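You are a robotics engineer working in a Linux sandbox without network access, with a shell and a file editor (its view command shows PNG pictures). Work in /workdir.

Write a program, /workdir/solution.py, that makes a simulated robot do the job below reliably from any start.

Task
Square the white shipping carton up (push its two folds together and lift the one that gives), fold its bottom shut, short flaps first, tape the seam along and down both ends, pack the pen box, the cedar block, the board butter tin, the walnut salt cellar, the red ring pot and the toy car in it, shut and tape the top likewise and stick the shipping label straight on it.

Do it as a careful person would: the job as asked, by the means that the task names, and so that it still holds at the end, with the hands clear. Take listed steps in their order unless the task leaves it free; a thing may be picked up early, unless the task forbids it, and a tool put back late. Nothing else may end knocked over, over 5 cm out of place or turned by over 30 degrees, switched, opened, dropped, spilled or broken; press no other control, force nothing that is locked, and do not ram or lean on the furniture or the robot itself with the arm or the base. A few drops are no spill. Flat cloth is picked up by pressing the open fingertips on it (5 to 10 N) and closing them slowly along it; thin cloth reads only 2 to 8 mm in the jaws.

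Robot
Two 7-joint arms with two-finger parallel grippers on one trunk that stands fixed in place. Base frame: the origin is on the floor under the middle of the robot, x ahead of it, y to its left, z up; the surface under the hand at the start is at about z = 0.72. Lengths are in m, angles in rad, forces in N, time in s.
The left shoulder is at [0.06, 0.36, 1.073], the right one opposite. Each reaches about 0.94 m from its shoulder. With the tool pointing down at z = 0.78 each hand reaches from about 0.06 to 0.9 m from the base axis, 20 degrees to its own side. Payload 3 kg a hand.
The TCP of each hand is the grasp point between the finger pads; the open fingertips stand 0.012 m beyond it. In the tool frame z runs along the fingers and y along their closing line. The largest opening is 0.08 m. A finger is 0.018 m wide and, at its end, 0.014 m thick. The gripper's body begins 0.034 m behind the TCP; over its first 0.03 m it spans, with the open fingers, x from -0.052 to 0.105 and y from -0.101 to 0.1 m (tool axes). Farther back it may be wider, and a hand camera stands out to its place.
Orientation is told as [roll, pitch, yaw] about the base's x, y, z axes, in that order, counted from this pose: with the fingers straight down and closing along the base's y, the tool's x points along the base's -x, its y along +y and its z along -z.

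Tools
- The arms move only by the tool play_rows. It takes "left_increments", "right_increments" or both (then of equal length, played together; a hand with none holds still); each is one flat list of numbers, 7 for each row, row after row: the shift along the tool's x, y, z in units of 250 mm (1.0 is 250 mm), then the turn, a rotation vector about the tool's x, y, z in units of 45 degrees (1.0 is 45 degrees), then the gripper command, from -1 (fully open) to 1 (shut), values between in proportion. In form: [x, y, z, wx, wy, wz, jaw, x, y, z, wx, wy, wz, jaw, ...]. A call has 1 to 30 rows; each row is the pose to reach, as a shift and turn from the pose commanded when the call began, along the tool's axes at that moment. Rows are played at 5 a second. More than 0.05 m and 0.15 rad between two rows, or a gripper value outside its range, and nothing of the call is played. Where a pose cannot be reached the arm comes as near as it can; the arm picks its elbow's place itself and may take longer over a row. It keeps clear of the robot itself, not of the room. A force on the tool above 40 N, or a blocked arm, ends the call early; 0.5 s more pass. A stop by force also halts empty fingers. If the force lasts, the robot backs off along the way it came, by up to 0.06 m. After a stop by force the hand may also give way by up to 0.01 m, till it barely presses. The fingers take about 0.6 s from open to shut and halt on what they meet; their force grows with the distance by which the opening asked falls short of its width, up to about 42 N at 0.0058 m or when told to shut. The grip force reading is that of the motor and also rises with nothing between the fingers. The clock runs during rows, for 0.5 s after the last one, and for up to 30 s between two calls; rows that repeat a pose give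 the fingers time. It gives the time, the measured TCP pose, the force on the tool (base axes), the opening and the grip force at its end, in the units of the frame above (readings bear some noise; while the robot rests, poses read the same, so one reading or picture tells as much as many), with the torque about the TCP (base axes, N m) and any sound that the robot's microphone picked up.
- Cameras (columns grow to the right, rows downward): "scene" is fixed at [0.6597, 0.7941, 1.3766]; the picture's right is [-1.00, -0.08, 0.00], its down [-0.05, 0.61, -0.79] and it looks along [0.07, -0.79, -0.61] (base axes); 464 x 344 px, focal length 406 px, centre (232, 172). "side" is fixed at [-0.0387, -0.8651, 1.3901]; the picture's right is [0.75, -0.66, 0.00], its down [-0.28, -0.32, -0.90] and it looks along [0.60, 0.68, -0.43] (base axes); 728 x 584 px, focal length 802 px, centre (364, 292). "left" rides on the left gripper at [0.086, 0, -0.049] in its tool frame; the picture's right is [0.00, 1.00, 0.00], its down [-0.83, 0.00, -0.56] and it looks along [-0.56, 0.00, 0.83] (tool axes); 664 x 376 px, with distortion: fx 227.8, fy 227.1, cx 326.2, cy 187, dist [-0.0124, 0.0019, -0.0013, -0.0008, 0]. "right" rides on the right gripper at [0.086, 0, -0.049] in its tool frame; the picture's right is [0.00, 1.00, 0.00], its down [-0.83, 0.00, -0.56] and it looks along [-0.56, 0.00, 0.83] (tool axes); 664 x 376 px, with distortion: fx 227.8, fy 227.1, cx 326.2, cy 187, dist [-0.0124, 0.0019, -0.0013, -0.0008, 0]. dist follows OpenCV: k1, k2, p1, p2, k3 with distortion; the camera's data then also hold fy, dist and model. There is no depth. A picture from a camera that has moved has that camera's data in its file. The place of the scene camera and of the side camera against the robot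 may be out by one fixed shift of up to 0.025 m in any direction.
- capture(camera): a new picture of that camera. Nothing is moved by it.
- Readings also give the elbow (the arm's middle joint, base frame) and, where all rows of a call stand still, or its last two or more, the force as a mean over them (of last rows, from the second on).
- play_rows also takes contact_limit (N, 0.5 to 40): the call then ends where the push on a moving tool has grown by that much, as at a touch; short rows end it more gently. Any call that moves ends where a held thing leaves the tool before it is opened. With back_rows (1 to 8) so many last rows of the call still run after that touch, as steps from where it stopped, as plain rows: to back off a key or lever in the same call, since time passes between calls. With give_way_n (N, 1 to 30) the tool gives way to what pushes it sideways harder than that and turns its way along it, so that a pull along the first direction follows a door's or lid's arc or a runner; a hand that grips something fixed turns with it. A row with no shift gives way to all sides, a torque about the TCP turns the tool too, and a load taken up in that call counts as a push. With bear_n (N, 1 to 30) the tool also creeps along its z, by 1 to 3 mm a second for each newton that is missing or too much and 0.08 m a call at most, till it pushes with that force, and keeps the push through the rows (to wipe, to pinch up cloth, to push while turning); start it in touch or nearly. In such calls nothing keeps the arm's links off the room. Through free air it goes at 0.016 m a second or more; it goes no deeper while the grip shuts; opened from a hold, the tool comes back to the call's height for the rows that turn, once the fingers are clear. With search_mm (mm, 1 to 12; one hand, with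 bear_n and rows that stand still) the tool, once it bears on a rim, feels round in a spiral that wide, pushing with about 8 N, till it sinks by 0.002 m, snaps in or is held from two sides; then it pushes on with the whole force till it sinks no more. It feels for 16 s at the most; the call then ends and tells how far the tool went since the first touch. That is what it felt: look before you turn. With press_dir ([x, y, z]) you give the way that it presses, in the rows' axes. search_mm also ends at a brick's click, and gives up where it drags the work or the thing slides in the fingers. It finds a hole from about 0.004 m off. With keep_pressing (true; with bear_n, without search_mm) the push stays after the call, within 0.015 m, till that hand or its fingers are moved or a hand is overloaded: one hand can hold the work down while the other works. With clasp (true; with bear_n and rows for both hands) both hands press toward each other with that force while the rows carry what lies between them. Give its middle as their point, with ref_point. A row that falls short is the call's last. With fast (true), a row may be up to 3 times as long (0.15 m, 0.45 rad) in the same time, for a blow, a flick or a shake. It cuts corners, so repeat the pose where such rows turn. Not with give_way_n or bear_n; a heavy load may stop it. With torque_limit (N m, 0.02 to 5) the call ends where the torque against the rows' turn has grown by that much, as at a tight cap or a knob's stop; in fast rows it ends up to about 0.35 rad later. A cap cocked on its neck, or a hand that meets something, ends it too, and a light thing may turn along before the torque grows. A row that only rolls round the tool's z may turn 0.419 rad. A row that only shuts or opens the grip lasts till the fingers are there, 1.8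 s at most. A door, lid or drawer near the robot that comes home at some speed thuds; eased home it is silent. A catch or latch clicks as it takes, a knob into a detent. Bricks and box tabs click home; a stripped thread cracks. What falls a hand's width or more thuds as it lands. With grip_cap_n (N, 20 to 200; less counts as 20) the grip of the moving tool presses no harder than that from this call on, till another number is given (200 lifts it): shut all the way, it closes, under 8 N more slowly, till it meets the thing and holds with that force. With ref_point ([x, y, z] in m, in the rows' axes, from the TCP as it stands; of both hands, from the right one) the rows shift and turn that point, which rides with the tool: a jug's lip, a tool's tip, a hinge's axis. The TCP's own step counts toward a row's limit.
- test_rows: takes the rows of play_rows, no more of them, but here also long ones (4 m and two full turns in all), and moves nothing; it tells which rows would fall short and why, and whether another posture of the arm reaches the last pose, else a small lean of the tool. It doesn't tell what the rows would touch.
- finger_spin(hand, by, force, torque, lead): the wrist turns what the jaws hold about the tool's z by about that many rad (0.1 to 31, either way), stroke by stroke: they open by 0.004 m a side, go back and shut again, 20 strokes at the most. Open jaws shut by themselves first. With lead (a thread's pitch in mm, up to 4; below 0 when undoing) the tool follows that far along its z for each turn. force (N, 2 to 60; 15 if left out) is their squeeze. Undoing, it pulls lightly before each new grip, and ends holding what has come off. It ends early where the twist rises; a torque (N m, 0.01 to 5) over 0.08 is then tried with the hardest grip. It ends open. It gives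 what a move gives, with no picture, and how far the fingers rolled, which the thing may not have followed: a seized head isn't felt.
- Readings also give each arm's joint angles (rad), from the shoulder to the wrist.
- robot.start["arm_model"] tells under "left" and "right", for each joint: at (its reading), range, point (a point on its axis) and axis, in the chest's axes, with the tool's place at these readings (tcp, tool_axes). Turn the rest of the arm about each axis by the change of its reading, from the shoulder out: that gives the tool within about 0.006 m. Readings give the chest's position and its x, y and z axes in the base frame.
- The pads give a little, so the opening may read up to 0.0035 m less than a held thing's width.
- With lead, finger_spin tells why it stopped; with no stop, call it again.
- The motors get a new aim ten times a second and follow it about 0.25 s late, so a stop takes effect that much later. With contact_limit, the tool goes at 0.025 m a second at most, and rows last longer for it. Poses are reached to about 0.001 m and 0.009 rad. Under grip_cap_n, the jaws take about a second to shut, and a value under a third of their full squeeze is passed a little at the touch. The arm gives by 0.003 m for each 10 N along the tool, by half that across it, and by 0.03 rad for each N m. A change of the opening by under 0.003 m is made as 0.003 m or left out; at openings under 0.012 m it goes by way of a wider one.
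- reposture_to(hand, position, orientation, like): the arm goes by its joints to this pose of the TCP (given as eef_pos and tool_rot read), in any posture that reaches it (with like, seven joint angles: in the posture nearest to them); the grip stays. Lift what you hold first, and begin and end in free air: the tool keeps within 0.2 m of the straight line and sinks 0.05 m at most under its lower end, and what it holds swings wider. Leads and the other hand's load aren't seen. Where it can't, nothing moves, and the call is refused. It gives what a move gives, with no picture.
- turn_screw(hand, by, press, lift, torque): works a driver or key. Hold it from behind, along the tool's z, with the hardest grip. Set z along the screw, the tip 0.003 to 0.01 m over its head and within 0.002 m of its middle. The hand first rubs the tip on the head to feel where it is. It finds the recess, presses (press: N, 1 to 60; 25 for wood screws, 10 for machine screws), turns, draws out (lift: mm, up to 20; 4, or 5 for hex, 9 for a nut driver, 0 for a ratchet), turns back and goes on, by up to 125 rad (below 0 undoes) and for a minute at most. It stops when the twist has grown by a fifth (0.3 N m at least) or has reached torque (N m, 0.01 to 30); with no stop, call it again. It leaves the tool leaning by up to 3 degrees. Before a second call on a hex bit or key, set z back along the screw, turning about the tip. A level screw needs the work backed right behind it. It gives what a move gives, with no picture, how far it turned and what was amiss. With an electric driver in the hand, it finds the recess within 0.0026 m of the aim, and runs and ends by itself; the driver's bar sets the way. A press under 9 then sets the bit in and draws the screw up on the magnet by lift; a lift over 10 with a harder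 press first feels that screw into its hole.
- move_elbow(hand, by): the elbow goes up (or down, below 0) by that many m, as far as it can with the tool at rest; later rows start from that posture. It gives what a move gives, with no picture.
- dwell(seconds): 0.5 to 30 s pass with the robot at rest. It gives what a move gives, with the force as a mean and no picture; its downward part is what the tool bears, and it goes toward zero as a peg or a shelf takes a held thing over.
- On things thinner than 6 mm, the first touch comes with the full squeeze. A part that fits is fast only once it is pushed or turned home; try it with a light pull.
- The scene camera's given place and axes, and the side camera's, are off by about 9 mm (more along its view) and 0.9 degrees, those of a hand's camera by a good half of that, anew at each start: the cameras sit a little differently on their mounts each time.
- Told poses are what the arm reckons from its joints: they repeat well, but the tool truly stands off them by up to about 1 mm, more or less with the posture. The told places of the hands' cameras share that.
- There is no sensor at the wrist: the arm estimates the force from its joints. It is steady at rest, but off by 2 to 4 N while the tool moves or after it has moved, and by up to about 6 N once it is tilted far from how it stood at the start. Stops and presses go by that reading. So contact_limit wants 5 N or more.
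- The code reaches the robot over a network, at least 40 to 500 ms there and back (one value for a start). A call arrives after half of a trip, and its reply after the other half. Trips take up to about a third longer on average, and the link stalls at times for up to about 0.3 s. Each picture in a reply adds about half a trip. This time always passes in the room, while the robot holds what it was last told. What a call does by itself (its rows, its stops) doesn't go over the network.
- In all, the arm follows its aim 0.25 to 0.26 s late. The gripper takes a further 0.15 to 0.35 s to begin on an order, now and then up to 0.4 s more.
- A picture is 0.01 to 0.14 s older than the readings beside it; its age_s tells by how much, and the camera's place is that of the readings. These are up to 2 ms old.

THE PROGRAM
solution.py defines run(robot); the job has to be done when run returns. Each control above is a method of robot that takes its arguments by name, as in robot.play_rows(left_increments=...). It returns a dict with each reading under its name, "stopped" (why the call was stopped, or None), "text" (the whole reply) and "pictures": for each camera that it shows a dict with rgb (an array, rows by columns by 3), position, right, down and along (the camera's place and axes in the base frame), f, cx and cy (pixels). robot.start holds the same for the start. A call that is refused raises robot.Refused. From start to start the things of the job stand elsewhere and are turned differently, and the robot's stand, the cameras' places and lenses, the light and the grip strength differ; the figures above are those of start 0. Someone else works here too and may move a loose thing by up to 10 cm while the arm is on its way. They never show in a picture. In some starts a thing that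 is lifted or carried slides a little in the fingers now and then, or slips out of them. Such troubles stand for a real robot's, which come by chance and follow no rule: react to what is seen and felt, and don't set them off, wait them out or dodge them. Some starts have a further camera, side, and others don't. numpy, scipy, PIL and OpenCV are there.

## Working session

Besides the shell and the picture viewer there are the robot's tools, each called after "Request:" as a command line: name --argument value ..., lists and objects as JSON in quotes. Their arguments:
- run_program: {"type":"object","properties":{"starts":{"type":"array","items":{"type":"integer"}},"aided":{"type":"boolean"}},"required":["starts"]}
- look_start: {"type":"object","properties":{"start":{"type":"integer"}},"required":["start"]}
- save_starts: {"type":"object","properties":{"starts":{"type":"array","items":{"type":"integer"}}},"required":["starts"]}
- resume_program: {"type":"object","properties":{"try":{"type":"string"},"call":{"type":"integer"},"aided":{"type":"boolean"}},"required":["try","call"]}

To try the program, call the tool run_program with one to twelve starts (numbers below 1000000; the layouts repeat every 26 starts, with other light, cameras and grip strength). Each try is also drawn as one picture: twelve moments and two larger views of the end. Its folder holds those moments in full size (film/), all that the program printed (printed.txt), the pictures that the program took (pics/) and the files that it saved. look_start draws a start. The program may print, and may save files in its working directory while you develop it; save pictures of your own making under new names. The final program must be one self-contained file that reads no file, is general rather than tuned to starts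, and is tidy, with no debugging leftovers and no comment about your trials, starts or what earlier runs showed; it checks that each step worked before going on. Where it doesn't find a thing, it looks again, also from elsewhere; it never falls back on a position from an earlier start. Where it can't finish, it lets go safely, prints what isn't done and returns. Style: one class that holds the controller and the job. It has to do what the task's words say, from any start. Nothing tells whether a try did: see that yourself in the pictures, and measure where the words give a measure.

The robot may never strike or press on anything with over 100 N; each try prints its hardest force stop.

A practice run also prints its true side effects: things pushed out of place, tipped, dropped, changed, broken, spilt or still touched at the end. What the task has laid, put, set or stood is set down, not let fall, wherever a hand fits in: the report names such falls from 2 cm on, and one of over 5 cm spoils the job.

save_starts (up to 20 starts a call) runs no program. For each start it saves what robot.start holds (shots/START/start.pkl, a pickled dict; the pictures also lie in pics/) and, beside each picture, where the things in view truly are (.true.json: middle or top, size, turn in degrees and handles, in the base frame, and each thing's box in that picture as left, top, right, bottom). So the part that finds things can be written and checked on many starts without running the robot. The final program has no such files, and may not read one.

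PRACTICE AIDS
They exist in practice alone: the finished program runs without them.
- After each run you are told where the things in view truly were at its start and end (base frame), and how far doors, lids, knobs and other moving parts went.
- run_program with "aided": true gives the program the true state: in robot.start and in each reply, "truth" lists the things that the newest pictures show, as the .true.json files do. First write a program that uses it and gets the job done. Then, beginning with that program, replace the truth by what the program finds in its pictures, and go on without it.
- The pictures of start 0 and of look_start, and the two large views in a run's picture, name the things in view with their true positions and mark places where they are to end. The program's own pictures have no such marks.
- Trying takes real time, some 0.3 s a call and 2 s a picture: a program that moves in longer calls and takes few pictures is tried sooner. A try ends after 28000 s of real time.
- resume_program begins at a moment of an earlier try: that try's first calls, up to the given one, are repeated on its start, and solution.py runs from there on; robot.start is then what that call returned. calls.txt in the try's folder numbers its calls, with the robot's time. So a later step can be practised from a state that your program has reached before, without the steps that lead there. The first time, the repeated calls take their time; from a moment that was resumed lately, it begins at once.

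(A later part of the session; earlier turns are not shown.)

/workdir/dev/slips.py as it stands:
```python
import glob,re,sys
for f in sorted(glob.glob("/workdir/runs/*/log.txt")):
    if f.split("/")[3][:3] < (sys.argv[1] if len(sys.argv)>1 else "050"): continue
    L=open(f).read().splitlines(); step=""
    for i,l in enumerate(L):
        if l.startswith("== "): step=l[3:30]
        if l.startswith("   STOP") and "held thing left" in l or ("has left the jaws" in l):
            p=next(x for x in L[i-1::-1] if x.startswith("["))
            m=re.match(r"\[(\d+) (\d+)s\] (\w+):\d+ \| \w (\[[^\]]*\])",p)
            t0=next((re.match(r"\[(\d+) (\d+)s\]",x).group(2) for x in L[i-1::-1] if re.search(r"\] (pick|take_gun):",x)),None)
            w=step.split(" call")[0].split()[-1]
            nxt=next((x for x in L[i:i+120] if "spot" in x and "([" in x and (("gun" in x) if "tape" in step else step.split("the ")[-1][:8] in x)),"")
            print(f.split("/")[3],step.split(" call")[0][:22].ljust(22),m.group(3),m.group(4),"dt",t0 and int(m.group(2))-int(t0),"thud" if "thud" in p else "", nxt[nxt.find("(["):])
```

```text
truly, at the end (base frame, m): white shipping carton middle [0.677, -0.087, 0.772], turned -175.0 degrees; pen box middle [0.591, -0.013, 0.739], turned -69.0 degrees; white shipping carton inside top [0.67, 0.0, 0.728], turned -175.0 degrees; cedar block middle [0.765, 0.049, 0.738], turned -85.0 degrees; board butter tin middle [0.718, 0.033, 0.74], turned -53.0 degrees; walnut salt cellar middle [0.757, -0.021, 0.746], turned -131.0 degrees; red ring pot middle [0.683, -0.03, 0.741], turned -90.0 degrees; toy car middle [0.641, 0.025, 0.743], turned -85.0 degrees; shipping label middle [0.661, 0.042, 0.825], turned -86.0 degrees; white shipping carton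 back top flap middle [0.666, 0.044, 0.823], turned to 90.2 degrees (shut 90.0, open 0.0); white shipping carton back wall middle [0.663, 0.087, 0.772], turned to 90.2 degrees (shut 90.0, open 0.0); white shipping carton right top flap middle [0.592, -0.006, 0.819], turned to 89.9 degrees (shut 90.0, open 0.0); white shipping carton right wall middle [0.549, -0.01, 0.772], turned to 89.8 degrees (shut 90.0, open 0.0); red tape gun middle [0.783, -0.461, 0.749], turned 5.0 degrees; white shipping carton front top flap middle [0.674, -0.043, 0.823], turned to 90.0 degrees (shut 90.0, open 0.0); white shipping carton left top flap middle [0.749, 0.006, 0.819], turned to 89.9 degrees (shut 90.0, open 0.0)
truly, parts that move: white shipping carton back bottom flap turns from 90 (shut) to 0 (open) degrees: 0 at the start, -0.2 to 90.3 on the way, 90 at the end; white shipping carton back wall turns from 90 (shut) to 0 (open) degrees: 178 at the start, 45.1 to 178 on the way, 90.2 at the end; white shipping carton back top flap turns from 90 (shut) to 0 (open) degrees: 0 at the start, -0.2 to 90.3 on the way, 90.2 at the end; white shipping carton front bottom flap turns from 90 (shut) to 0 (open) degrees: 0 at the start, -2.3 to 90.3 on the way, 90 at the end; white shipping carton left bottom flap turns from 90 (shut) to 0 (open) degrees: 0 at the start, -0.4 to 122.3 on the way, 89.7 at the end; white shipping carton left wall turns from 90 (shut) to 0 (open) degrees: 2 at the start, 2 to 91.1 on the way, 89.8 at the end; white shipping carton left top flap turns from 90 (shut) to 0 (open) degrees: 0 at the start, -1.3 to 122.2 on the way, 89.9 at the end; white shipping carton front top flap turns from 90 (shut) to 0 (open) degrees: 0 at the start, -1.2 to 90.1 on the way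, 90 at the end
While trying to pack the pen box: the jaws missed the board butter tin
-- 11 pack the pen box: 2 tries, call 329
The job is done.
== end call=655 t=1264 real=1941

start 84: the program ran to its end; ended at 1194 s after 667 calls; force stops 0; side effects: wj cellar on the floor; wj order board was pushed out of place; picture: runs/078_start84/film.png
truly, at the start (base frame, m): white shipping carton middle [0.724, -0.068, 0.722], turned -90.0 degrees; pen box middle [0.86, 0.211, 0.747], turned -94.0 degrees; white shipping carton inside top [0.679, -0.068, 0.808], turned -90.0 degrees; cedar block middle [0.69, 0.183, 0.746], turned -98.0 degrees; board butter tin middle [0.783, 0.266, 0.748], turned -95.0 degrees; walnut salt cellar middle [0.774, 0.173, 0.753], turned -95.0 degrees; red ring pot middle [0.699, 0.276, 0.752], turned -95.0 degrees; toy car middle [0.619, 0.234, 0.752], turned -91.0 degrees; shipping label middle [0.927, -0.315, 0.795], turned -89.0 degrees; white shipping carton back bottom flap middle [0.629, -0.238, 0.732], turned to 0.0 degrees (shut 90.0, open 0.0); order board middle [0.739, 0.222, 0.727], turned -95.0 degrees; white shipping carton right bottom flap middle [0.633, -0.273, 0.725], turned to -0.0 degrees (shut 90.0, open 0.0); white shipping carton front bottom flap middle [0.63, -0.068, 0.722], turned to 0.0 degrees (shut 90.0, open 0.0); white shipping carton left bottom flap middle [0.634, -0.033, 0.729], turned to 0.0 degrees (shut 90.0, open 0.0); white shipping carton back wall middle [0.723, -0.238, 0.732], turned to 178.0 degrees (shut 90.0, open 0.0); white shipping carton right wall middle [0.723, -0.273, 0.725], turned to 2.0 degrees (shut 90.0, open 0.0)
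truly, at the end (base frame, m): white shipping carton middle [0.649, -0.162, 0.772], turned 170.0 degrees; pen box middle [0.59, -0.067, 0.739], turned -78.0 degrees; white shipping carton inside top [0.664, -0.077, 0.728], turned 170.0 degrees; cedar block middle [0.76, -0.06, 0.738], turned -100.0 degrees; board butter tin middle [0.713, -0.052, 0.74], turned -25.0 degrees; walnut salt cellar middle [1.38, 2.182, 0.027], turned -133.0 degrees; red ring pot middle [0.608, 0.283, 0.752], turned -93.0 degrees; toy car middle [0.531, 0.237, 0.752], turned -89.0 degrees; shipping label middle [0.927, -0.315, 0.795], turned -89.0 degrees; white shipping carton front top flap middle [0.649, -0.162, 0.866], turned to 0.4 degrees (shut 90.0, open 0.0); order board middle [0.654, 0.23, 0.727], turned -94.0 degrees; white shipping carton back top flap middle [0.678, 0.009, 0.866], turned to -0.7 degrees (shut 90.0, open 0.0); white shipping carton right top flap middle [0.544, -0.056, 0.862], turned to 0.7 degrees (shut 90.0, open 0.0); white shipping carton back wall middle [0.678, 0.009, 0.772], turned to 90.2 degrees (shut 90.0, open 0.0); red tape gun middle [0.79, -0.454, 0.749], turned -1.0 degrees; white shipping carton right wall middle [0.543, -0.056, 0.772], turned to 89.8 degrees (shut 90.0, open 0.0)
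truly, parts that move: white shipping carton back bottom flap turns from 90 (shut) to 0 (open) degrees: 0 at the start, -0.7 to 90.3 on the way, 90.1 at the end; white shipping carton right bottom flap turns from 90 (shut) to 0 (open) degrees: -0 at the start, -0 to 124.1 on the way, 89.8 at the end; white shipping carton front bottom flap turns from 90 (shut) to 0 (open) degrees: 0 at the start, -1.8 to 90.3 on the way, 90.1 at the end; white shipping carton left bottom flap turns from 90 (shut) to 0 (open) degrees: 0 at the start, -0.2 to 123.1 on the way, 89.8 at the end; white shipping carton back wall turns from 90 (shut) to 0 (open) degrees: 178 at the start, 45.1 to 178 on the way, 90.2 at the end; white shipping carton right wall turns from 90 (shut) to 0 (open) degrees: 2 at the start, 2 to 134.9 on the way, 89.8 at the end; white shipping carton left wall turns from 90 (shut) to 0 (open) degrees: 2 at the start, 2 to 90.5 on the way, 89.8 at the end; white shipping carton right top flap turns from 90 (shut) to 0 (open) degrees: -0 at the start, -0 to 0.7 on the way, 0.7 at the end
While trying to pack the pen box: stopped in row 5 (left hand): the held thing left the tool; the commanded pose is now the measured one
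While trying to pack the pen box: the pen box cannot be got at
-- 11 pack the pen box: 3 tries, call 413
While trying to pack the board butter tin: stopped in row 2 (left hand): the held thing left the tool; the commanded pose is now the measured one
-- 13 pack the board butter tin: 2 tries, call 516
HEARD 534 pack the walnut salt cellar thud, thud, thud
While trying to pack the walnut salt cellar: stopped in row 16 (left hand): the held thing left the tool; the commanded pose is now the measured one
While trying to pack the walnut salt cellar: the walnut salt cellar cannot be found
While trying to pack the walnut salt cellar: the walnut salt cellar cannot be found
While trying to pack the walnut salt cellar: the walnut salt cellar cannot be found
While trying to pack the walnut salt cellar: the walnut salt cellar cannot be found
-- 14 pack the walnut salt cellar: 5 tries, call 662
Not done: pack the walnut salt cellar; pack the red ring pot; pack the toy car; fold the top's first short flap; fold the top's other short flap; set the box right for taping the top; fold the top's f
== end call=667 t=1193 real=1626

start 85: the program ran to its end; ended at 1161 s after 603 calls; force stops 0; side effects: none; picture: runs/078_start85/film.png
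truly, at the start (base frame, m): white shipping carton middle [0.69, -0.063, 0.722], turned -90.0 degrees; pen box middle [0.887, 0.225, 0.747], turned -89.0 degrees; white shipping carton inside top [0.645, -0.062, 0.808], turned -90.0 degrees; cedar block middle [0.72, 0.181, 0.746], turned -93.0 degrees; board butter tin middle [0.805, 0.273, 0.748], turned -90.0 degrees; walnut salt cellar middle [0.805, 0.179, 0.753], turned -90.0 degrees; red ring pot middle [0.72, 0.275, 0.752], turned -90.0 degrees; toy car middle [0.645, 0.225, 0.752], turned -86.0 degrees; shipping label middle [0.949, -0.26, 0.795], turned -87.0 degrees; white shipping carton back bottom flap middle [0.595, -0.232, 0.732], turned to 0.0 degrees (shut 90.0, open 0.0); white shipping carton right bottom flap middle [0.599, -0.267, 0.725], turned to -0.0 degrees (shut 90.0, open 0.0); white shipping carton back wall middle [0.689, -0.232, 0.732], turned to 178.0 degrees (shut 90.0, open 0.0); white shipping carton right wall middle [0.689, -0.268, 0.725], turned to 2.0 degrees (shut 90.0, open 0.0); white shipping carton back top flap middle [0.783, -0.233, 0.732], turned to 0.0 degrees (shut 90.0, open 0.0); order board middle [0.765, 0.225, 0.727], turned -90.0 degrees; white shipping carton right top flap middle [0.779, -0.268, 0.725], turned to -0.0 degrees (shut 90.0, open 0.0)
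truly, at the end (base frame, m): white shipping carton middle [0.676, -0.087, 0.772], turned -175.0 degrees; pen box middle [0.575, -0.009, 0.739], turned -81.0 degrees; white shipping carton inside top [0.669, 0.0, 0.728], turned -175.0 degrees; cedar block middle [0.764, 0.054, 0.738], turned -85.0 degrees; board butter tin middle [0.718, 0.036, 0.74], turned -80.0 degrees; walnut salt cellar middle [0.759, -0.025, 0.746], turned -86.0 degrees; red ring pot middle [0.683, -0.031, 0.741], turned -131.0 degrees; toy car middle [0.639, 0.024, 0.743], turned -85.0 degrees; shipping label middle [0.662, 0.042, 0.825], turned -86.0 degrees; white shipping carton back top flap middle [0.666, 0.044, 0.823], turned to 90.1 degrees (shut 90.0, open 0.0); white shipping carton back wall middle [0.662, 0.087, 0.772], turned to 90.2 degrees (shut 90.0, open 0.0); white shipping carton right top flap middle [0.591, -0.006, 0.819], turned to 89.9 degrees (shut 90.0, open 0.0); red tape gun middle [0.743, -0.456, 0.749], turned -1.0 degrees; white shipping carton right wall middle [0.548, -0.01, 0.772], turned to 89.8 degrees (shut 90.0, open 0.0); order board middle [0.765, 0.225, 0.727], turned -90.0 degrees; white shipping carton front top flap middle [0.673, -0.043, 0.823], turned to 90.1 degrees (shut 90.0, open 0.0)
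truly, parts that move: white shipping carton back bottom flap turns from 90 (shut) to 0 (open) degrees: 0 at the start, -0.6 to 90.3 on the way, 90 at the end; white shipping carton right bottom flap turns from 90 (shut) to 0 (open) degrees: -0 at the start, -0 to 124.4 on the way, 89.7 at the end; white shipping carton back wall turns from 90 (shut) to 0 (open) degrees: 178 at the start, 45.2 to 178 on the way, 90.2 at the end; white shipping carton right wall turns from 90 (shut) to 0 (open) degrees: 2 at the start, 2 to 134.8 on the way, 89.8 at the end; white shipping carton back top flap turns from 90 (shut) to 0 (open) degrees: 0 at the start, 0 to 90.2 on the way, 90.1 at the end; white shipping carton right top flap turns from 90 (shut) to 0 (open) degrees: -0 at the start, -0 to 122.6 on the way, 89.9 at the end; white shipping carton left wall turns from 90 (shut) to 0 (open) degrees: 2 at the start, 2 to 91.4 on the way, 89.8 at the end; white shipping carton left bottom flap turns from 90 (shut) to 0 (open) degrees: 0 at the start, -0.1 to 123 on the way, 89.7 at the end
HEARD 359 pack the red ring pot thud
While trying to pack the red ring pot: stopped in row 4 (left hand): the held thing left the tool; the commanded pose is now the measured one
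-- 15 pack the red ring pot: 2 tries, call 401
The job is done.
== end call=603 t=1161 real=1836

start 86: the program ran to its end; ended at 1226 s after 669 calls; force stops 0; side effects: none; picture: runs/078_start86/film.png
truly, at the start (base frame, m): white shipping carton middle [0.733, -0.043, 0.722], turned -88.0 degrees; pen box middle [0.923, 0.211, 0.747], turned -97.0 degrees; white shipping carton inside top [0.688, -0.045, 0.808], turned -88.0 degrees; cedar block middle [0.752, 0.192, 0.746], turned -101.0 degrees; board butter tin middle [0.849, 0.27, 0.748], turned -98.0 degrees; walnut salt cellar middle [0.836, 0.177, 0.753], turned -98.0 degrees; red ring pot middle [0.766, 0.285, 0.752], turned -98.0 degrees; toy car middle [0.684, 0.246, 0.752], turned -94.0 degrees; shipping label middle [0.94, -0.287, 0.795], turned -87.0 degrees; white shipping carton back bottom flap middle [0.644, -0.216, 0.732], turned to 0.0 degrees (shut 90.0, open 0.0); white shipping carton right bottom flap middle [0.649, -0.251, 0.725], turned to -0.0 degrees (shut 90.0, open 0.0); white shipping carton front bottom flap middle [0.639, -0.046, 0.722], turned to 0.0 degrees (shut 90.0, open 0.0); white shipping carton left bottom flap middle [0.642, -0.011, 0.729], turned to 0.0 degrees (shut 90.0, open 0.0); white shipping carton back wall middle [0.738, -0.213, 0.732], turned to 178.0 degrees (shut 90.0, open 0.0); white shipping carton right wall middle [0.739, -0.248, 0.725], turned to 2.0 degrees (shut 90.0, open 0.0); white shipping carton left wall middle [0.731, -0.008, 0.729], turned to 2.0 degrees (shut 90.0, open 0.0)
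truly, at the end (base frame, m): white shipping carton middle [0.675, -0.086, 0.772], turned -173.0 degrees; pen box middle [0.593, -0.017, 0.739], turned -60.0 degrees; white shipping carton inside top [0.664, 0.0, 0.728], turned -173.0 degrees; cedar block middle [0.758, 0.045, 0.738], turned -83.0 degrees; board butter tin middle [0.711, 0.029, 0.74], turned -99.0 degrees; walnut salt cellar middle [0.756, -0.022, 0.746], turned -92.0 degrees; red ring pot middle [0.679, -0.029, 0.741], turned -91.0 degrees; toy car middle [0.637, 0.018, 0.743], turned -81.0 degrees; shipping label middle [0.652, 0.04, 0.825], turned -83.0 degrees; white shipping carton back top flap middle [0.658, 0.044, 0.823], turned to 90.2 degrees (shut 90.0, open 0.0); white shipping carton back wall middle [0.653, 0.086, 0.772], turned to 90.2 degrees (shut 90.0, open 0.0); white shipping carton right top flap middle [0.586, -0.01, 0.819], turned to 89.9 degrees (shut 90.0, open 0.0); white shipping carton right wall middle [0.543, -0.015, 0.772], turned to 89.8 degrees (shut 90.0, open 0.0); white shipping carton left top flap middle [0.742, 0.01, 0.819], turned to 89.9 degrees (shut 90.0, open 0.0); white shipping carton front top flap middle [0.67, -0.043, 0.823], turned to 90.2 degrees (shut 90.0, open 0.0); white shipping carton back bottom flap middle [0.658, 0.044, 0.722], turned to 90.0 degrees (shut 90.0, open 0.0)
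truly, parts that move: white shipping carton back bottom flap turns from 90 (shut) to 0 (open) degrees: 0 at the start, -1 to 90.3 on the way, 90 at the end; white shipping carton right bottom flap turns from 90 (shut) to 0 (open) degrees: -0 at the start, -0 to 123.6 on the way, 89.7 at the end; white shipping carton front bottom flap turns from 90 (shut) to 0 (open) degrees: 0 at the start, -0.9 to 90.3 on the way, 90 at the end; white shipping carton left bottom flap turns from 90 (shut) to 0 (open) degrees: 0 at the start, -0.1 to 123.5 on the way, 89.7 at the end; white shipping carton back wall turns from 90 (shut) to 0 (open) degrees: 178 at the start, 45.2 to 178 on the way, 90.2 at the end; white shipping carton right wall turns from 90 (shut) to 0 (open) degrees: 2 at the start, 2 to 134.8 on the way, 89.8 at the end; white shipping carton left wall turns from 90 (shut) to 0 (open) degrees: 2 at the start, 2 to 92 on the way, 89.8 at the end; white shipping carton right top flap turns from 90 (shut) to 0 (open) degrees: -0 at the start, -0 to 121.9 on the way, 89.9 at the end
While trying to pack the cedar block: stopped in row 4 (left hand): the held thing left the tool; the commanded pose is now the measured one
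-- 12 pack the cedar block: 2 tries, call 370
The job is done.
== end call=669 t=1226 real=1927

start 87: the program ran to its end; ended at 1237 s after 574 calls; force stops 0; side effects: none; picture: runs/078_start87/film.png
truly, at the start (base frame, m): white shipping carton middle [0.74, -0.035, 0.722], turned -90.0 degrees; pen box middle [0.887, 0.225, 0.747], turned -89.0 degrees; white shipping carton inside top [0.695, -0.035, 0.808], turned -90.0 degrees; cedar block middle [0.72, 0.181, 0.746], turned -93.0 degrees; board butter tin middle [0.805, 0.273, 0.748], turned -90.0 degrees; walnut salt cellar middle [0.805, 0.179, 0.753], turned -90.0 degrees; red ring pot middle [0.72, 0.275, 0.752], turned -90.0 degrees; toy car middle [0.645, 0.225, 0.752], turned -86.0 degrees; shipping label middle [0.924, -0.32, 0.795], turned -90.0 degrees; white shipping carton back bottom flap middle [0.646, -0.205, 0.732], turned to 0.0 degrees (shut 90.0, open 0.0); white shipping carton right bottom flap middle [0.65, -0.24, 0.725], turned to -0.0 degrees (shut 90.0, open 0.0); white shipping carton front bottom flap middle [0.646, -0.035, 0.722], turned to 0.0 degrees (shut 90.0, open 0.0); white shipping carton left bottom flap middle [0.65, 0.0, 0.729], turned to 0.0 degrees (shut 90.0, open 0.0); white shipping carton back wall middle [0.74, -0.205, 0.732], turned to 178.0 degrees (shut 90.0, open 0.0); white shipping carton right wall middle [0.74, -0.24, 0.725], turned to 2.0 degrees (shut 90.0, open 0.0); white shipping carton left wall middle [0.74, 0.0, 0.729], turned to 2.0 degrees (shut 90.0, open 0.0)
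truly, at the end (base frame, m): white shipping carton middle [0.676, -0.086, 0.772], turned -174.0 degrees; pen box middle [0.593, -0.014, 0.739], turned -63.0 degrees; white shipping carton inside top [0.667, 0.0, 0.728], turned -174.0 degrees; cedar block middle [0.762, 0.043, 0.738], turned -84.0 degrees; board butter tin middle [0.698, 0.029, 0.74], turned -85.0 degrees; walnut salt cellar middle [0.755, -0.022, 0.746], turned -87.0 degrees; red ring pot middle [0.681, -0.029, 0.741], turned -84.0 degrees; toy car middle [0.638, 0.021, 0.743], turned -84.0 degrees; shipping label middle [0.656, 0.041, 0.825], turned -84.0 degrees; white shipping carton back top flap middle [0.662, 0.044, 0.823], turned to 90.2 degrees (shut 90.0, open 0.0); white shipping carton back wall middle [0.658, 0.087, 0.772], turned to 90.2 degrees (shut 90.0, open 0.0); white shipping carton right top flap middle [0.589, -0.008, 0.819], turned to 89.9 degrees (shut 90.0, open 0.0); white shipping carton right wall middle [0.546, -0.012, 0.772], turned to 89.8 degrees (shut 90.0, open 0.0); order board middle [0.765, 0.225, 0.727], turned -90.0 degrees; white shipping carton left top flap middle [0.745, 0.008, 0.819], turned to 89.9 degrees (shut 90.0, open 0.0); red tape gun middle [0.786, -0.449, 0.749], turned 1.0 degrees
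truly, parts that move: white shipping carton back bottom flap turns from 90 (shut) to 0 (open) degrees: 0 at the start, -0.6 to 90.3 on the way, 90 at the end; white shipping carton right bottom flap turns from 90 (shut) to 0 (open) degrees: -0 at the start, -0 to 123.4 on the way, 89.7 at the end; white shipping carton front bottom flap turns from 90 (shut) to 0 (open) degrees: 0 at the start, -1.4 to 90.3 on the way, 90 at the end; white shipping carton left bottom flap turns from 90 (shut) to 0 (open) degrees: 0 at the start, -0.1 to 122.6 on the way, 89.7 at the end; white shipping carton back wall turns from 90 (shut) to 0 (open) degrees: 178 at the start, 45.1 to 178 on the way, 90.2 at the end; white shipping carton right wall turns from 90 (shut) to 0 (open) degrees: 2 at the start, 2 to 134.9 on the way, 89.8 at the end; white shipping carton left wall turns from 90 (shut) to 0 (open) degrees: 2 at the start, 2 to 91.9 on the way, 89.8 at the end; white shipping carton left top flap turns from 90 (shut) to 0 (open) degrees: 0 at the start, -1.5 to 123.1 on the way, 89.9 at the end
The job is done.
== end call=574 t=1237 real=1934

start 88: the program ran to its end; ended at 1113 s after 573 calls; force stops 0; side effects: none; picture: runs/078_start88/film.png
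truly, at the start (base frame, m): white shipping carton middle [0.74, -0.035, 0.722], turned -90.0 degrees; pen box middle [0.887, 0.225, 0.747], turned -89.0 degrees; white shipping carton inside top [0.695, -0.035, 0.808], turned -90.0 degrees; cedar block middle [0.72, 0.181, 0.746], turned -93.0 degrees; board butter tin middle [0.805, 0.273, 0.748], turned -90.0 degrees; walnut salt cellar middle [0.805, 0.179, 0.753], turned -90.0 degrees; red ring pot middle [0.72, 0.275, 0.752], turned -90.0 degrees; toy car middle [0.645, 0.225, 0.752], turned -86.0 degrees; shipping label middle [0.924, -0.32, 0.795], turned -90.0 degrees; white shipping carton back bottom flap middle [0.646, -0.205, 0.732], turned to 0.0 degrees (shut 90.0, open 0.0); white shipping carton right bottom flap middle [0.65, -0.24, 0.725], turned to -0.0 degrees (shut 90.0, open 0.0); white shipping carton front bottom flap middle [0.646, -0.035, 0.722], turned to 0.0 degrees (shut 90.0, open 0.0); white shipping carton left bottom flap middle [0.65, 0.0, 0.729], turned to 0.0 degrees (shut 90.0, open 0.0); white shipping carton back wall middle [0.74, -0.205, 0.732], turned to 178.0 degrees (shut 90.0, open 0.0); white shipping carton left wall middle [0.74, 0.0, 0.729], turned to 2.0 degrees (shut 90.0, open 0.0); order board middle [0.765, 0.225, 0.727], turned -90.0 degrees
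truly, at the end (base frame, m): white shipping carton middle [0.676, -0.086, 0.772], turned -174.0 degrees; pen box middle [0.595, -0.015, 0.739], turned -61.0 degrees; white shipping carton inside top [0.666, 0.0, 0.728], turned -174.0 degrees; cedar block middle [0.761, 0.043, 0.738], turned -83.0 degrees; board butter tin middle [0.708, 0.03, 0.74], turned -89.0 degrees; walnut salt cellar middle [0.756, -0.022, 0.746], turned -75.0 degrees; red ring pot middle [0.68, -0.03, 0.741], turned -85.0 degrees; toy car middle [0.638, 0.024, 0.743], turned -84.0 degrees; shipping label middle [0.655, 0.042, 0.825], turned -84.0 degrees; white shipping carton back top flap middle [0.661, 0.044, 0.823], turned to 90.2 degrees (shut 90.0, open 0.0); white shipping carton back wall middle [0.656, 0.087, 0.772], turned to 90.2 degrees (shut 90.0, open 0.0); white shipping carton right top flap middle [0.588, -0.008, 0.819], turned to 89.9 degrees (shut 90.0, open 0.0); white shipping carton right wall middle [0.545, -0.013, 0.772], turned to 89.8 degrees (shut 90.0, open 0.0); order board middle [0.765, 0.225, 0.727], turned -90.0 degrees; red tape gun middle [0.781, -0.448, 0.749], turned 0.0 degrees; white shipping carton left top flap middle [0.744, 0.009, 0.819], turned to 89.9 degrees (shut 90.0, open 0.0)
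truly, parts that move: white shipping carton back bottom flap turns from 90 (shut) to 0 (open) degrees: 0 at the start, -0.2 to 90.3 on the way, 90 at the end; white shipping carton right bottom flap turns from 90 (shut) to 0 (open) degrees: -0 at the start, -0 to 124.2 on the way, 89.7 at the end; white shipping carton front bottom flap turns from 90 (shut) to 0 (open) degrees: 0 at the start, -0.4 to 90.3 on the way, 90 at the end; white shipping carton left bottom flap turns from 90 (shut) to 0 (open) degrees: 0 at the start, -0.1 to 123.6 on the way, 89.7 at the end; white shipping carton back wall turns from 90 (shut) to 0 (open) degrees: 178 at the start, 45.1 to 178 on the way, 90.2 at the end; white shipping carton left wall turns from 90 (shut) to 0 (open) degrees: 2 at the start, 2 to 90.6 on the way, 89.8 at the end; white shipping carton left top flap turns from 90 (shut) to 0 (open) degrees: 0 at the start, -1.4 to 122.9 on the way, 89.9 at the end; white shipping carton right wall turns from 90 (shut) to 0 (open) degrees: 2 at the start, 2 to 134.9 on the way, 89.8 at the end
The job is done.
== end call=573 t=1113 real=1795

start 89: the program ran to its end; ended at 1217 s after 592 calls; force stops 0; side effects: none; picture: runs/078_start89/film.png
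truly, at the start (base frame, m): white shipping carton middle [0.74, -0.035, 0.722], turned -90.0 degrees; pen box middle [0.887, 0.225, 0.747], turned -89.0 degrees; white shipping carton inside top [0.695, -0.035, 0.808], turned -90.0 degrees; cedar block middle [0.72, 0.181, 0.746], turned -93.0 degrees; board butter tin middle [0.805, 0.273, 0.748], turned -90.0 degrees; walnut salt cellar middle [0.805, 0.179, 0.753], turned -90.0 degrees; red ring pot middle [0.72, 0.275, 0.752], turned -90.0 degrees; toy car middle [0.645, 0.225, 0.752], turned -86.0 degrees; shipping label middle [0.924, -0.32, 0.795], turned -90.0 degrees; white shipping carton back bottom flap middle [0.646, -0.205, 0.732], turned to 0.0 degrees (shut 90.0, open 0.0); white shipping carton right bottom flap middle [0.65, -0.24, 0.725], turned to -0.0 degrees (shut 90.0, open 0.0); white shipping carton front bottom flap middle [0.646, -0.035, 0.722], turned to 0.0 degrees (shut 90.0, open 0.0); white shipping carton left bottom flap middle [0.65, 0.0, 0.729], turned to 0.0 degrees (shut 90.0, open 0.0); white shipping carton back wall middle [0.74, -0.205, 0.732], turned to 178.0 degrees (shut 90.0, open 0.0); order board middle [0.765, 0.225, 0.727], turned -90.0 degrees; white shipping carton left wall middle [0.74, 0.0, 0.729], turned to 2.0 degrees (shut 90.0, open 0.0)
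truly, at the end (base frame, m): white shipping carton middle [0.676, -0.086, 0.772], turned -175.0 degrees; pen box middle [0.581, -0.013, 0.739], turned -76.0 degrees; white shipping carton inside top [0.669, 0.0, 0.728], turned -175.0 degrees; cedar block middle [0.765, 0.045, 0.738], turned -85.0 degrees; board butter tin middle [0.718, 0.033, 0.74], turned -84.0 degrees; walnut salt cellar middle [0.756, -0.025, 0.746], turned -131.0 degrees; red ring pot middle [0.682, -0.029, 0.741], turned -86.0 degrees; toy car middle [0.641, 0.023, 0.743], turned -86.0 degrees; shipping label middle [0.66, 0.042, 0.825], turned -85.0 degrees; white shipping carton back top flap middle [0.666, 0.044, 0.823], turned to 90.2 degrees (shut 90.0, open 0.0); white shipping carton back wall middle [0.662, 0.087, 0.772], turned to 90.2 degrees (shut 90.0, open 0.0); white shipping carton right top flap middle [0.591, -0.006, 0.819], turned to 89.9 degrees (shut 90.0, open 0.0); white shipping carton right wall middle [0.548, -0.009, 0.772], turned to 89.8 degrees (shut 90.0, open 0.0); order board middle [0.765, 0.225, 0.727], turned -90.0 degrees; red tape gun middle [0.78, -0.449, 0.749], turned 0.0 degrees; white shipping carton front top flap middle [0.673, -0.043, 0.823], turned to 90.2 degrees (shut 90.0, open 0.0)
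truly, parts that move: white shipping carton back bottom flap turns from 90 (shut) to 0 (open) degrees: 0 at the start, -0.2 to 90.3 on the way, 90 at the end; white shipping carton right bottom flap turns from 90 (shut) to 0 (open) degrees: -0 at the start, -0.3 to 124 on the way, 89.7 at the end; white shipping carton front bottom flap turns from 90 (shut) to 0 (open) degrees: 0 at the start, -1.1 to 90.3 on the way, 90 at the end; white shipping carton left bottom flap turns from 90 (shut) to 0 (open) degrees: 0 at the start, -0.2 to 123.3 on the way, 89.7 at the end; white shipping carton back wall turns from 90 (shut) to 0 (open) degrees: 178 at the start, 45.1 to 178 on the way, 90.2 at the end; white shipping carton left wall turns from 90 (shut) to 0 (open) degrees: 2 at the start, 2 to 90.6 on the way, 89.8 at the end; white shipping carton left top flap turns from 90 (shut) to 0 (open) degrees: 0 at the start, -1.2 to 122.9 on the way, 89.9 at the end; white shipping carton right wall turns from 90 (shut) to 0 (open) degrees: 2 at the start, 2 to 134.9 on the way, 89.8 at the end
The job is done.
== end call=592 t=1217 real=1919
```

```bash
cd /workdir && awk '/^== 11/,/^== 12/' runs/078_start84/log.txt | grep -v "look:\|fit \|rise:\|reset:\|find_carton\|sight:" | cut -c1-150 | sed 's/ e\[[^]]*\]//g; s/tip0 //' | grep -v "spot \(red\|toy\|cedar\)" | awk 'NR<=75'
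```

```text
== 11 pack the pen box call=215 t=453 real=715
[216 457s] pack:1350 | r [0.52,-0.4,1.061] F[-1,0,0] g0.0790 
   spot order board 0.54 [0.7362 0.2245 0.72  ] 84.8 ([0.739, 0.222, 0.727], -95.0, 0)
   spot order board 0.47 [0.7564 0.2215 0.72  ] 84.8 ([0.739, 0.222, 0.727], -95.0, 0)
   spot pen box 0.86 [0.8585 0.2125 0.735 ] -94.8 ([0.86, 0.211, 0.747], -94.0, 0)
   spot board butter tin 0.95 [0.7812 0.268  0.735 ] -90.0 ([0.783, 0.266, 0.748], -95.0, 0)
   spot walnut salt cellar 0.76 [0.7723 0.1742 0.735 ] -90.0 ([0.774, 0.173, 0.753], -95.0, 0)
[226 471s] home_in:761 | l [0.858,0.213,0.819] F[-1,1,1] g0.0790 
   spot pen box 0.88 [0.8578 0.2103 0.735 ] -94.0 ([0.86, 0.211, 0.747], -94.0, 0)
[229 474s] pick:1284 | l [0.86,0.235,0.795] F[-1,0,2] g0.0790 
[230 476s] pick:1285 | l [0.86,0.236,0.794] F[-1,1,2] g0.0560 
[231 478s] pick:1286 | l [0.86,0.237,0.76] F[-1,1,1] g0.0560 
[232 480s] pick:1291 | l [0.859,0.237,0.759] F[-1,1,1] g0.0397 
[233 481s] pick:1291 | l [0.859,0.237,0.759] F[-1,1,1] g0.0397 
[234 482s] pick:1295 | l [0.86,0.236,0.778] F[0,-1,0] g0.0397 
[235 483s] pick:1296 | l [0.86,0.236,0.819] F[0,1,-1] g0.0397 
[236 485s] set_down:1308 | l [0.86,0.236,0.935] F[-2,0,1] g0.0234 
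   STOP 236 stopped in row 5 (left hand): the held thing left the tool; the commanded pose is now the measured one 
While trying to pack the pen box: stopped in row 5 (left hand): the held thing left the tool; the commanded pose is now the measured one
[237 486s] put_down:333 | l [0.86,0.236,0.935] F[-2,0,1] g0.0000 
[238 487s] put_down:340 | l [0.86,0.236,0.935] F[-2,0,1] g0.0000 
[239 490s] let_go:347 | l [0.856,0.237,0.964] F[0,1,1] g0.0099 | r [0.52,-0.4,1.09] F[1,1,1] g0.0790 
   true [ 0.67  -0.078] -11 [0.7, 0.0, 0.0, -0.0] 
[249 506s] pack:1350 | r [0.519,-0.4,1.06] F[1,0,1] g0.0790 
   spot order board 0.7 [0.7362 0.2245 0.72  ] 84.8 ([0.739, 0.222, 0.727], -95.0, 0)
   spot pen box 0.84 [0.9328 0.2478 0.72  ] -81.5 ([0.933, 0.246, 0.739], -82.0, 158)
   spot board butter tin 0.95 [0.7812 0.2673 0.735 ] -90.0 ([0.783, 0.266, 0.748], -95.0, 0)
   spot walnut salt cellar 0.7 [0.773  0.1735 0.735 ] -90.0 ([0.774, 0.173, 0.753], -95.0, 0)
[256 517s] home_in:761 | l [0.782,0.268,0.82] F[-1,1,0] g0.0800 
   spot board butter tin 0.94 [0.7819 0.2673 0.735 ] -135.0 ([0.783, 0.266, 0.748], -95.0, 0)
[259 519s] pick:1284 | l [0.779,0.264,0.796] F[-2,1,1] g0.0800 
[260 521s] pick:1285 | l [0.779,0.264,0.795] F[-2,1,0] g0.0701 
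[261 523s] pick:1286 | l [0.779,0.264,0.76] F[-1,0,2] g0.0701 
[262 525s] pick:1291 | l [0.779,0.264,0.76] F[-1,1,2] g0.0525 
[263 526s] pick:1291 | l [0.779,0.264,0.76] F[-1,0,2] g0.0525 
[264 527s] pick:1295 | l [0.778,0.264,0.78] F[-1,1,0] g0.0525 
[265 529s] pick:1296 | l [0.779,0.265,0.82] F[0,0,-1] g0.0525 
[266 530s] put_down:333 | l [0.779,0.264,0.82] F[0,0,-1] g0.0525 
[267 532s] put_down:336 | l [0.701,0.386,0.765] F[-2,0,2] g0.0525 
[268 534s] put_down:337 | l [0.701,0.386,0.745] F[-1,1,1] g0.0525 
[269 536s] put_down:338 | l [0.701,0.386,0.745] F[-1,1,1] g0.0765 
[270 538s] put_down:340 | l [0.7,0.386,0.795] F[-1,1,0] g0.0765 
   spot order board 0.75 [0.7362 0.2245 0.72  ] 84.8 ([0.739, 0.222, 0.727], -95.0, 0)
   spot pen box 0.83 [0.9328 0.2485 0.72  ] -81.7 ([0.933, 0.246, 0.739], -82.0, 158)
   spot board butter tin 0.93 [0.698  0.3917 0.72  ] -90.0 ([0.701, 0.39, 0.733], -49.0, 0)
   spot walnut salt cellar 0.7 [0.773  0.1743 0.735 ] -90.0 ([0.774, 0.173, 0.753], -95.0, 0)
[277 551s] home_in:761 | l [0.774,0.174,0.826] F[-1,0,1] g0.0794 
   spot walnut salt cellar 0.78 [0.773  0.1735 0.735 ] -45.0 ([0.774, 0.173, 0.753], -95.0, 0)
[280 554s] pick:1284 | l [0.771,0.176,0.799] F[-1,0,1] g0.0794 
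[281 556s] pick:1285 | l [0.77,0.176,0.8] F[-1,0,1] g0.0704 
[282 558s] pick:1286 | l [0.77,0.176,0.765] F[-2,1,2] g0.0704 
[283 560s] pick:1291 | l [0.77,0.176,0.765] F[-2,1,2] g0.0534 
[284 561s] pick:1291 | l [0.77,0.176,0.765] F[-2,1,2] g0.0534 
[285 562s] pick:1295 | l [0.77,0.177,0.785] F[-1,1,0] g0.0534 
[286 564s] pick:1296 | l [0.77,0.176,0.825] F[0,1,-1] g0.0534 
[287 565s] put_down:333 | l [0.77,0.176,0.825] F[-1,1,-1] g0.0534 
[288 568s] put_down:336 | l [0.795,0.394,0.77] F[-1,0,0] g0.0534 
[289 570s] put_down:337 | l [0.795,0.394,0.75] F[-1,1,3] g0.0534 
[290 571s] put_down:338 | l [0.795,0.394,0.75] F[-2,1,2] g0.0774 
[291 573s] put_down:340 | l [0.795,0.394,0.8] F[-1,0,0] g0.0774 
   spot order board 0.79 [0.7362 0.2245 0.72  ] 84.8 ([0.739, 0.222, 0.727], -95.0, 0)
   spot pen box 0.84 [0.9328 0.2485 0.72  ] -81.7 ([0.933, 0.246, 0.739], -82.0, 158)
   spot board butter tin 0.92 [0.6987 0.3917 0.72  ] -90.0 ([0.701, 0.39, 0.733], -49.0, 0)
   spot walnut salt cellar 0.83 [0.794  0.3918 0.72  ] -90.0 ([0.795, 0.389, 0.738], -141.0, 0)
[298 587s] home_in:761 | l [0.847,0.26,0.828] F[-2,0,1] g0.0774 
   spot pen box 0.87 [0.9322 0.2471 0.72  ] -81.7 ([0.933, 0.246, 0.739], -82.0, 158)
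[301 590s] draw_nearer:1273 | l [0.886,0.253,0.786] F[-2,0,1] g0.0774 
[302 592s] draw_nearer:1274 | l [0.886,0.253,0.758] F[-4,0,8] g0.0778 
[303 594s] draw_nearer:1275 | l [0.886,0.253,0.757] F[-6,1,24] g0.0774 
[304 597s] draw_nearer:1277 | l [0.844,0.259,0.75] F[2,1,5] g0.0499 
[305 598s] draw_nearer:1278 | l [0.842,0.258,0.848] F[0,1,1] g0.0502 
   spot order board 0.79 [0.7115 0.2275 0.72  ] 85.5 None
   spot pen box 0.96 [0.929  0.2478 0.72  ] -82.5 None
   spot board butter tin 0.94 [0.6987 0.3917 0.72  ] -90.0 None
   spot walnut salt cellar 0.83 [0.794  0.3918 0.72  ] -90.0 None
```

```bash
cd /workdir && awk '/^== 14/,/cannot be found/' runs/078_start84/log.txt | grep -v "look:\|fit \|rise:\|reset:\|find_carton\|sight:" | cut -c1-170 | sed 's/ e\[[^]]*\]//g; s/tip0 //' | grep -v "spot \(red\|toy\|cedar\)" | head -24; python3 dev/slips.py 2>&1 | tail -40
```

```text
== 14 pack the walnut salt cellar call=516 t=971 real=1373
[517 976s] pack:1350 | r [0.519,-0.4,1.06] F[0,0,0] g0.0790 
   spot walnut salt cellar 0.83 [0.7933 0.391  0.72  ] -90.0 ([0.795, 0.389, 0.738], -141.0, 0)
[524 987s] home_in:761 | l [0.793,0.391,0.81] F[-2,1,1] g0.0800 
   spot walnut salt cellar 0.9 [0.7941 0.3887 0.72  ] -90.0 ([0.795, 0.389, 0.738], -141.0, 0)
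[527 990s] pick:1284 | l [0.794,0.393,0.785] F[-1,0,0] g0.0800 
[528 991s] pick:1285 | l [0.794,0.393,0.785] F[-1,0,0] g0.0710 
[529 993s] pick:1286 | l [0.794,0.393,0.75] F[-2,-1,3] g0.0710 
[530 995s] pick:1291 | l [0.794,0.393,0.75] F[-2,-1,3] g0.0534 
[531 996s] pick:1291 | l [0.794,0.393,0.75] F[-2,-1,3] g0.0534 
[532 998s] pick:1295 | l [0.794,0.393,0.77] F[-1,1,0] g0.0534 
[533 999s] pick:1296 | l [0.794,0.393,0.81] F[-2,0,0] g0.0534 
HEARD 534 pack the walnut salt cellar thud, thud, thud
[534 1004s] set_down:1308 | l [0.712,0.097,0.952] F[-1,0,1] g0.0208 thud, thud, thud
   STOP 534 stopped in row 16 (left hand): the held thing left the tool; the commanded pose is now the measured one 
While trying to pack the walnut salt cellar: stopped in row 16 (left hand): the held thing left the tool; the commanded pose is now the measured one
[535 1005s] put_down:333 | l [0.712,0.097,0.952] F[-1,0,2] g0.0000 
[536 1006s] put_down:340 | l [0.712,0.096,0.952] F[-1,0,1] g0.0000 
[537 1008s] let_go:347 | l [0.712,0.097,0.982] F[-1,1,0] g0.0099 | r [0.52,-0.4,1.09] F[1,-1,0] g0.0790 
   true [ 0.6635 -0.0765] -10 [0.4, -1.4, -0.7, 0.7] box [-0.074,-0.003,0.019] y-78.0 t180; block [0.092,0.033,0.018] y-100.0 t0; tin [0.044,0.033,0.02] y-25.0 t0
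[547 1022s] pack:1350 | r [0.519,-0.4,1.06] F[0,0,1] g0.0790 
   spot order board 0.87 [0.6544 0.2312 0.72  ] -93.2 ([0.654, 0.23, 0.727], -94.0, 0)
   spot walnut salt cellar 0.13 [0.7595 0.2845 0.735 ] 170.5 tip90 ([1.38, 2.182, 0.027], -133.0, 89)
   spot walnut salt cellar 0.16 [0.5562 0.3092 0.735 ] 174.5 tip90 ([1.38, 2.182, 0.027], -133.0, 89)
064_start0 13 pack the walnut sal pick [0.804,0.183,0.886] dt 0  ([0.807, 0.18, 0.753], -91.0, 0)
064_start4 8 tape the bottom      take_gun [0.773,-0.487,0.851] dt 0  ([0.797, -0.503, 0.749], -2.0, 0)
065_start5 8 tape the bottom      take_gun [0.748,-0.48,0.876] dt 0  ([0.766, -0.476, 0.749], 25.0, 0)
065_start5 10 pack the pen box    set_down [0.821,0.199,0.952] dt 3 thud ([0.86, 0.225, 0.747], -90.0, 0)
065_start5 21 tape the top        put_down [0.752,-0.479,0.77] dt 92  ([0.798, -0.488, 0.749], 2.0, 0)
065_start8 13 pack the walnut sal pick [0.792,0.392,0.81] dt 0  ([0.807, 0.383, 0.738], -97.0, 0)
065_start8 13 pack the walnut sal set_down [0.775,0.296,0.952] dt 2 thud ([-0.699, -0.271, 0.027], 73.0, 89)
068_start35 11 pack the pen box    pick [0.888,0.251,0.819] dt 0  ([0.895, 0.225, 0.747], -88.0, 0)
068_start35 16 pack the toy car    pick [0.646,0.225,0.814] dt 0  ([0.637, 0.229, 0.752], -76.0, 0)
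069_start33 8 tape the bottom      tape [0.71,-0.472,0.846] dt 1  ([0.732, -0.476, 0.749], 11.0, 0)
069_start33 22 tape the top        tape [0.715,-0.471,0.939] dt 3 thud 
069_start36 15 pack the red ring p pick [0.72,0.278,0.779] dt 0  ([0.729, 0.276, 0.752], -86.0, 0)
069_start37 15 pack the red ring p pick [0.719,0.277,0.817] dt 0  ([0.636, 0.309, 0.756], -167.0, 91)
074_start53 22 tape the top        return_gun [0.737,-0.494,0.97] dt 92 thud ([0.791, -0.539, 0.749], -23.0, 0)
074_start55 11 pack the pen box    pick [0.819,0.174,0.825] dt 0  ([0.908, 0.206, 0.747], -97.0, 0)
074_start55 22 tape the top        tape [0.729,-0.485,0.868] dt 2  ([0.751, -0.507, 0.749], 31.0, 0)
074_start60 12 pack the cedar bloc pick [0.75,0.181,0.778] dt 0  ([0.751, 0.186, 0.746], -105.0, 0)
077_start55 11 pack the pen box    pick [0.819,0.175,0.825] dt 0  ([0.908, 0.206, 0.747], -97.0, 0)
078_start81 16 pack the toy car    set_down [0.668,0.091,0.952] dt 2 thud ([0.659, 0.139, 0.746], -109.0, 17)
078_start84 11 pack the pen box    set_down [0.86,0.236,0.935] dt 2  ([0.933, 0.246, 0.739], -82.0, 158)
078_start84 13 pack the board butt pick [0.699,0.387,0.805] dt 0  ([0.697, 0.385, 0.733], -58.0, 0)
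078_start84 14 pack the walnut sal set_down [0.712,0.097,0.952] dt 5 thud ([1.38, 2.182, 0.027], -133.0, 89)
078_start85 15 pack the red ring p set_down [0.72,0.278,0.914] dt 1 thud ([0.72, 0.275, 0.752], -91.0, 0)
078_start86 12 pack the cedar bloc set_down [0.751,0.187,0.914] dt 1  ([0.74, 0.178, 0.746], -165.0, 0)
```

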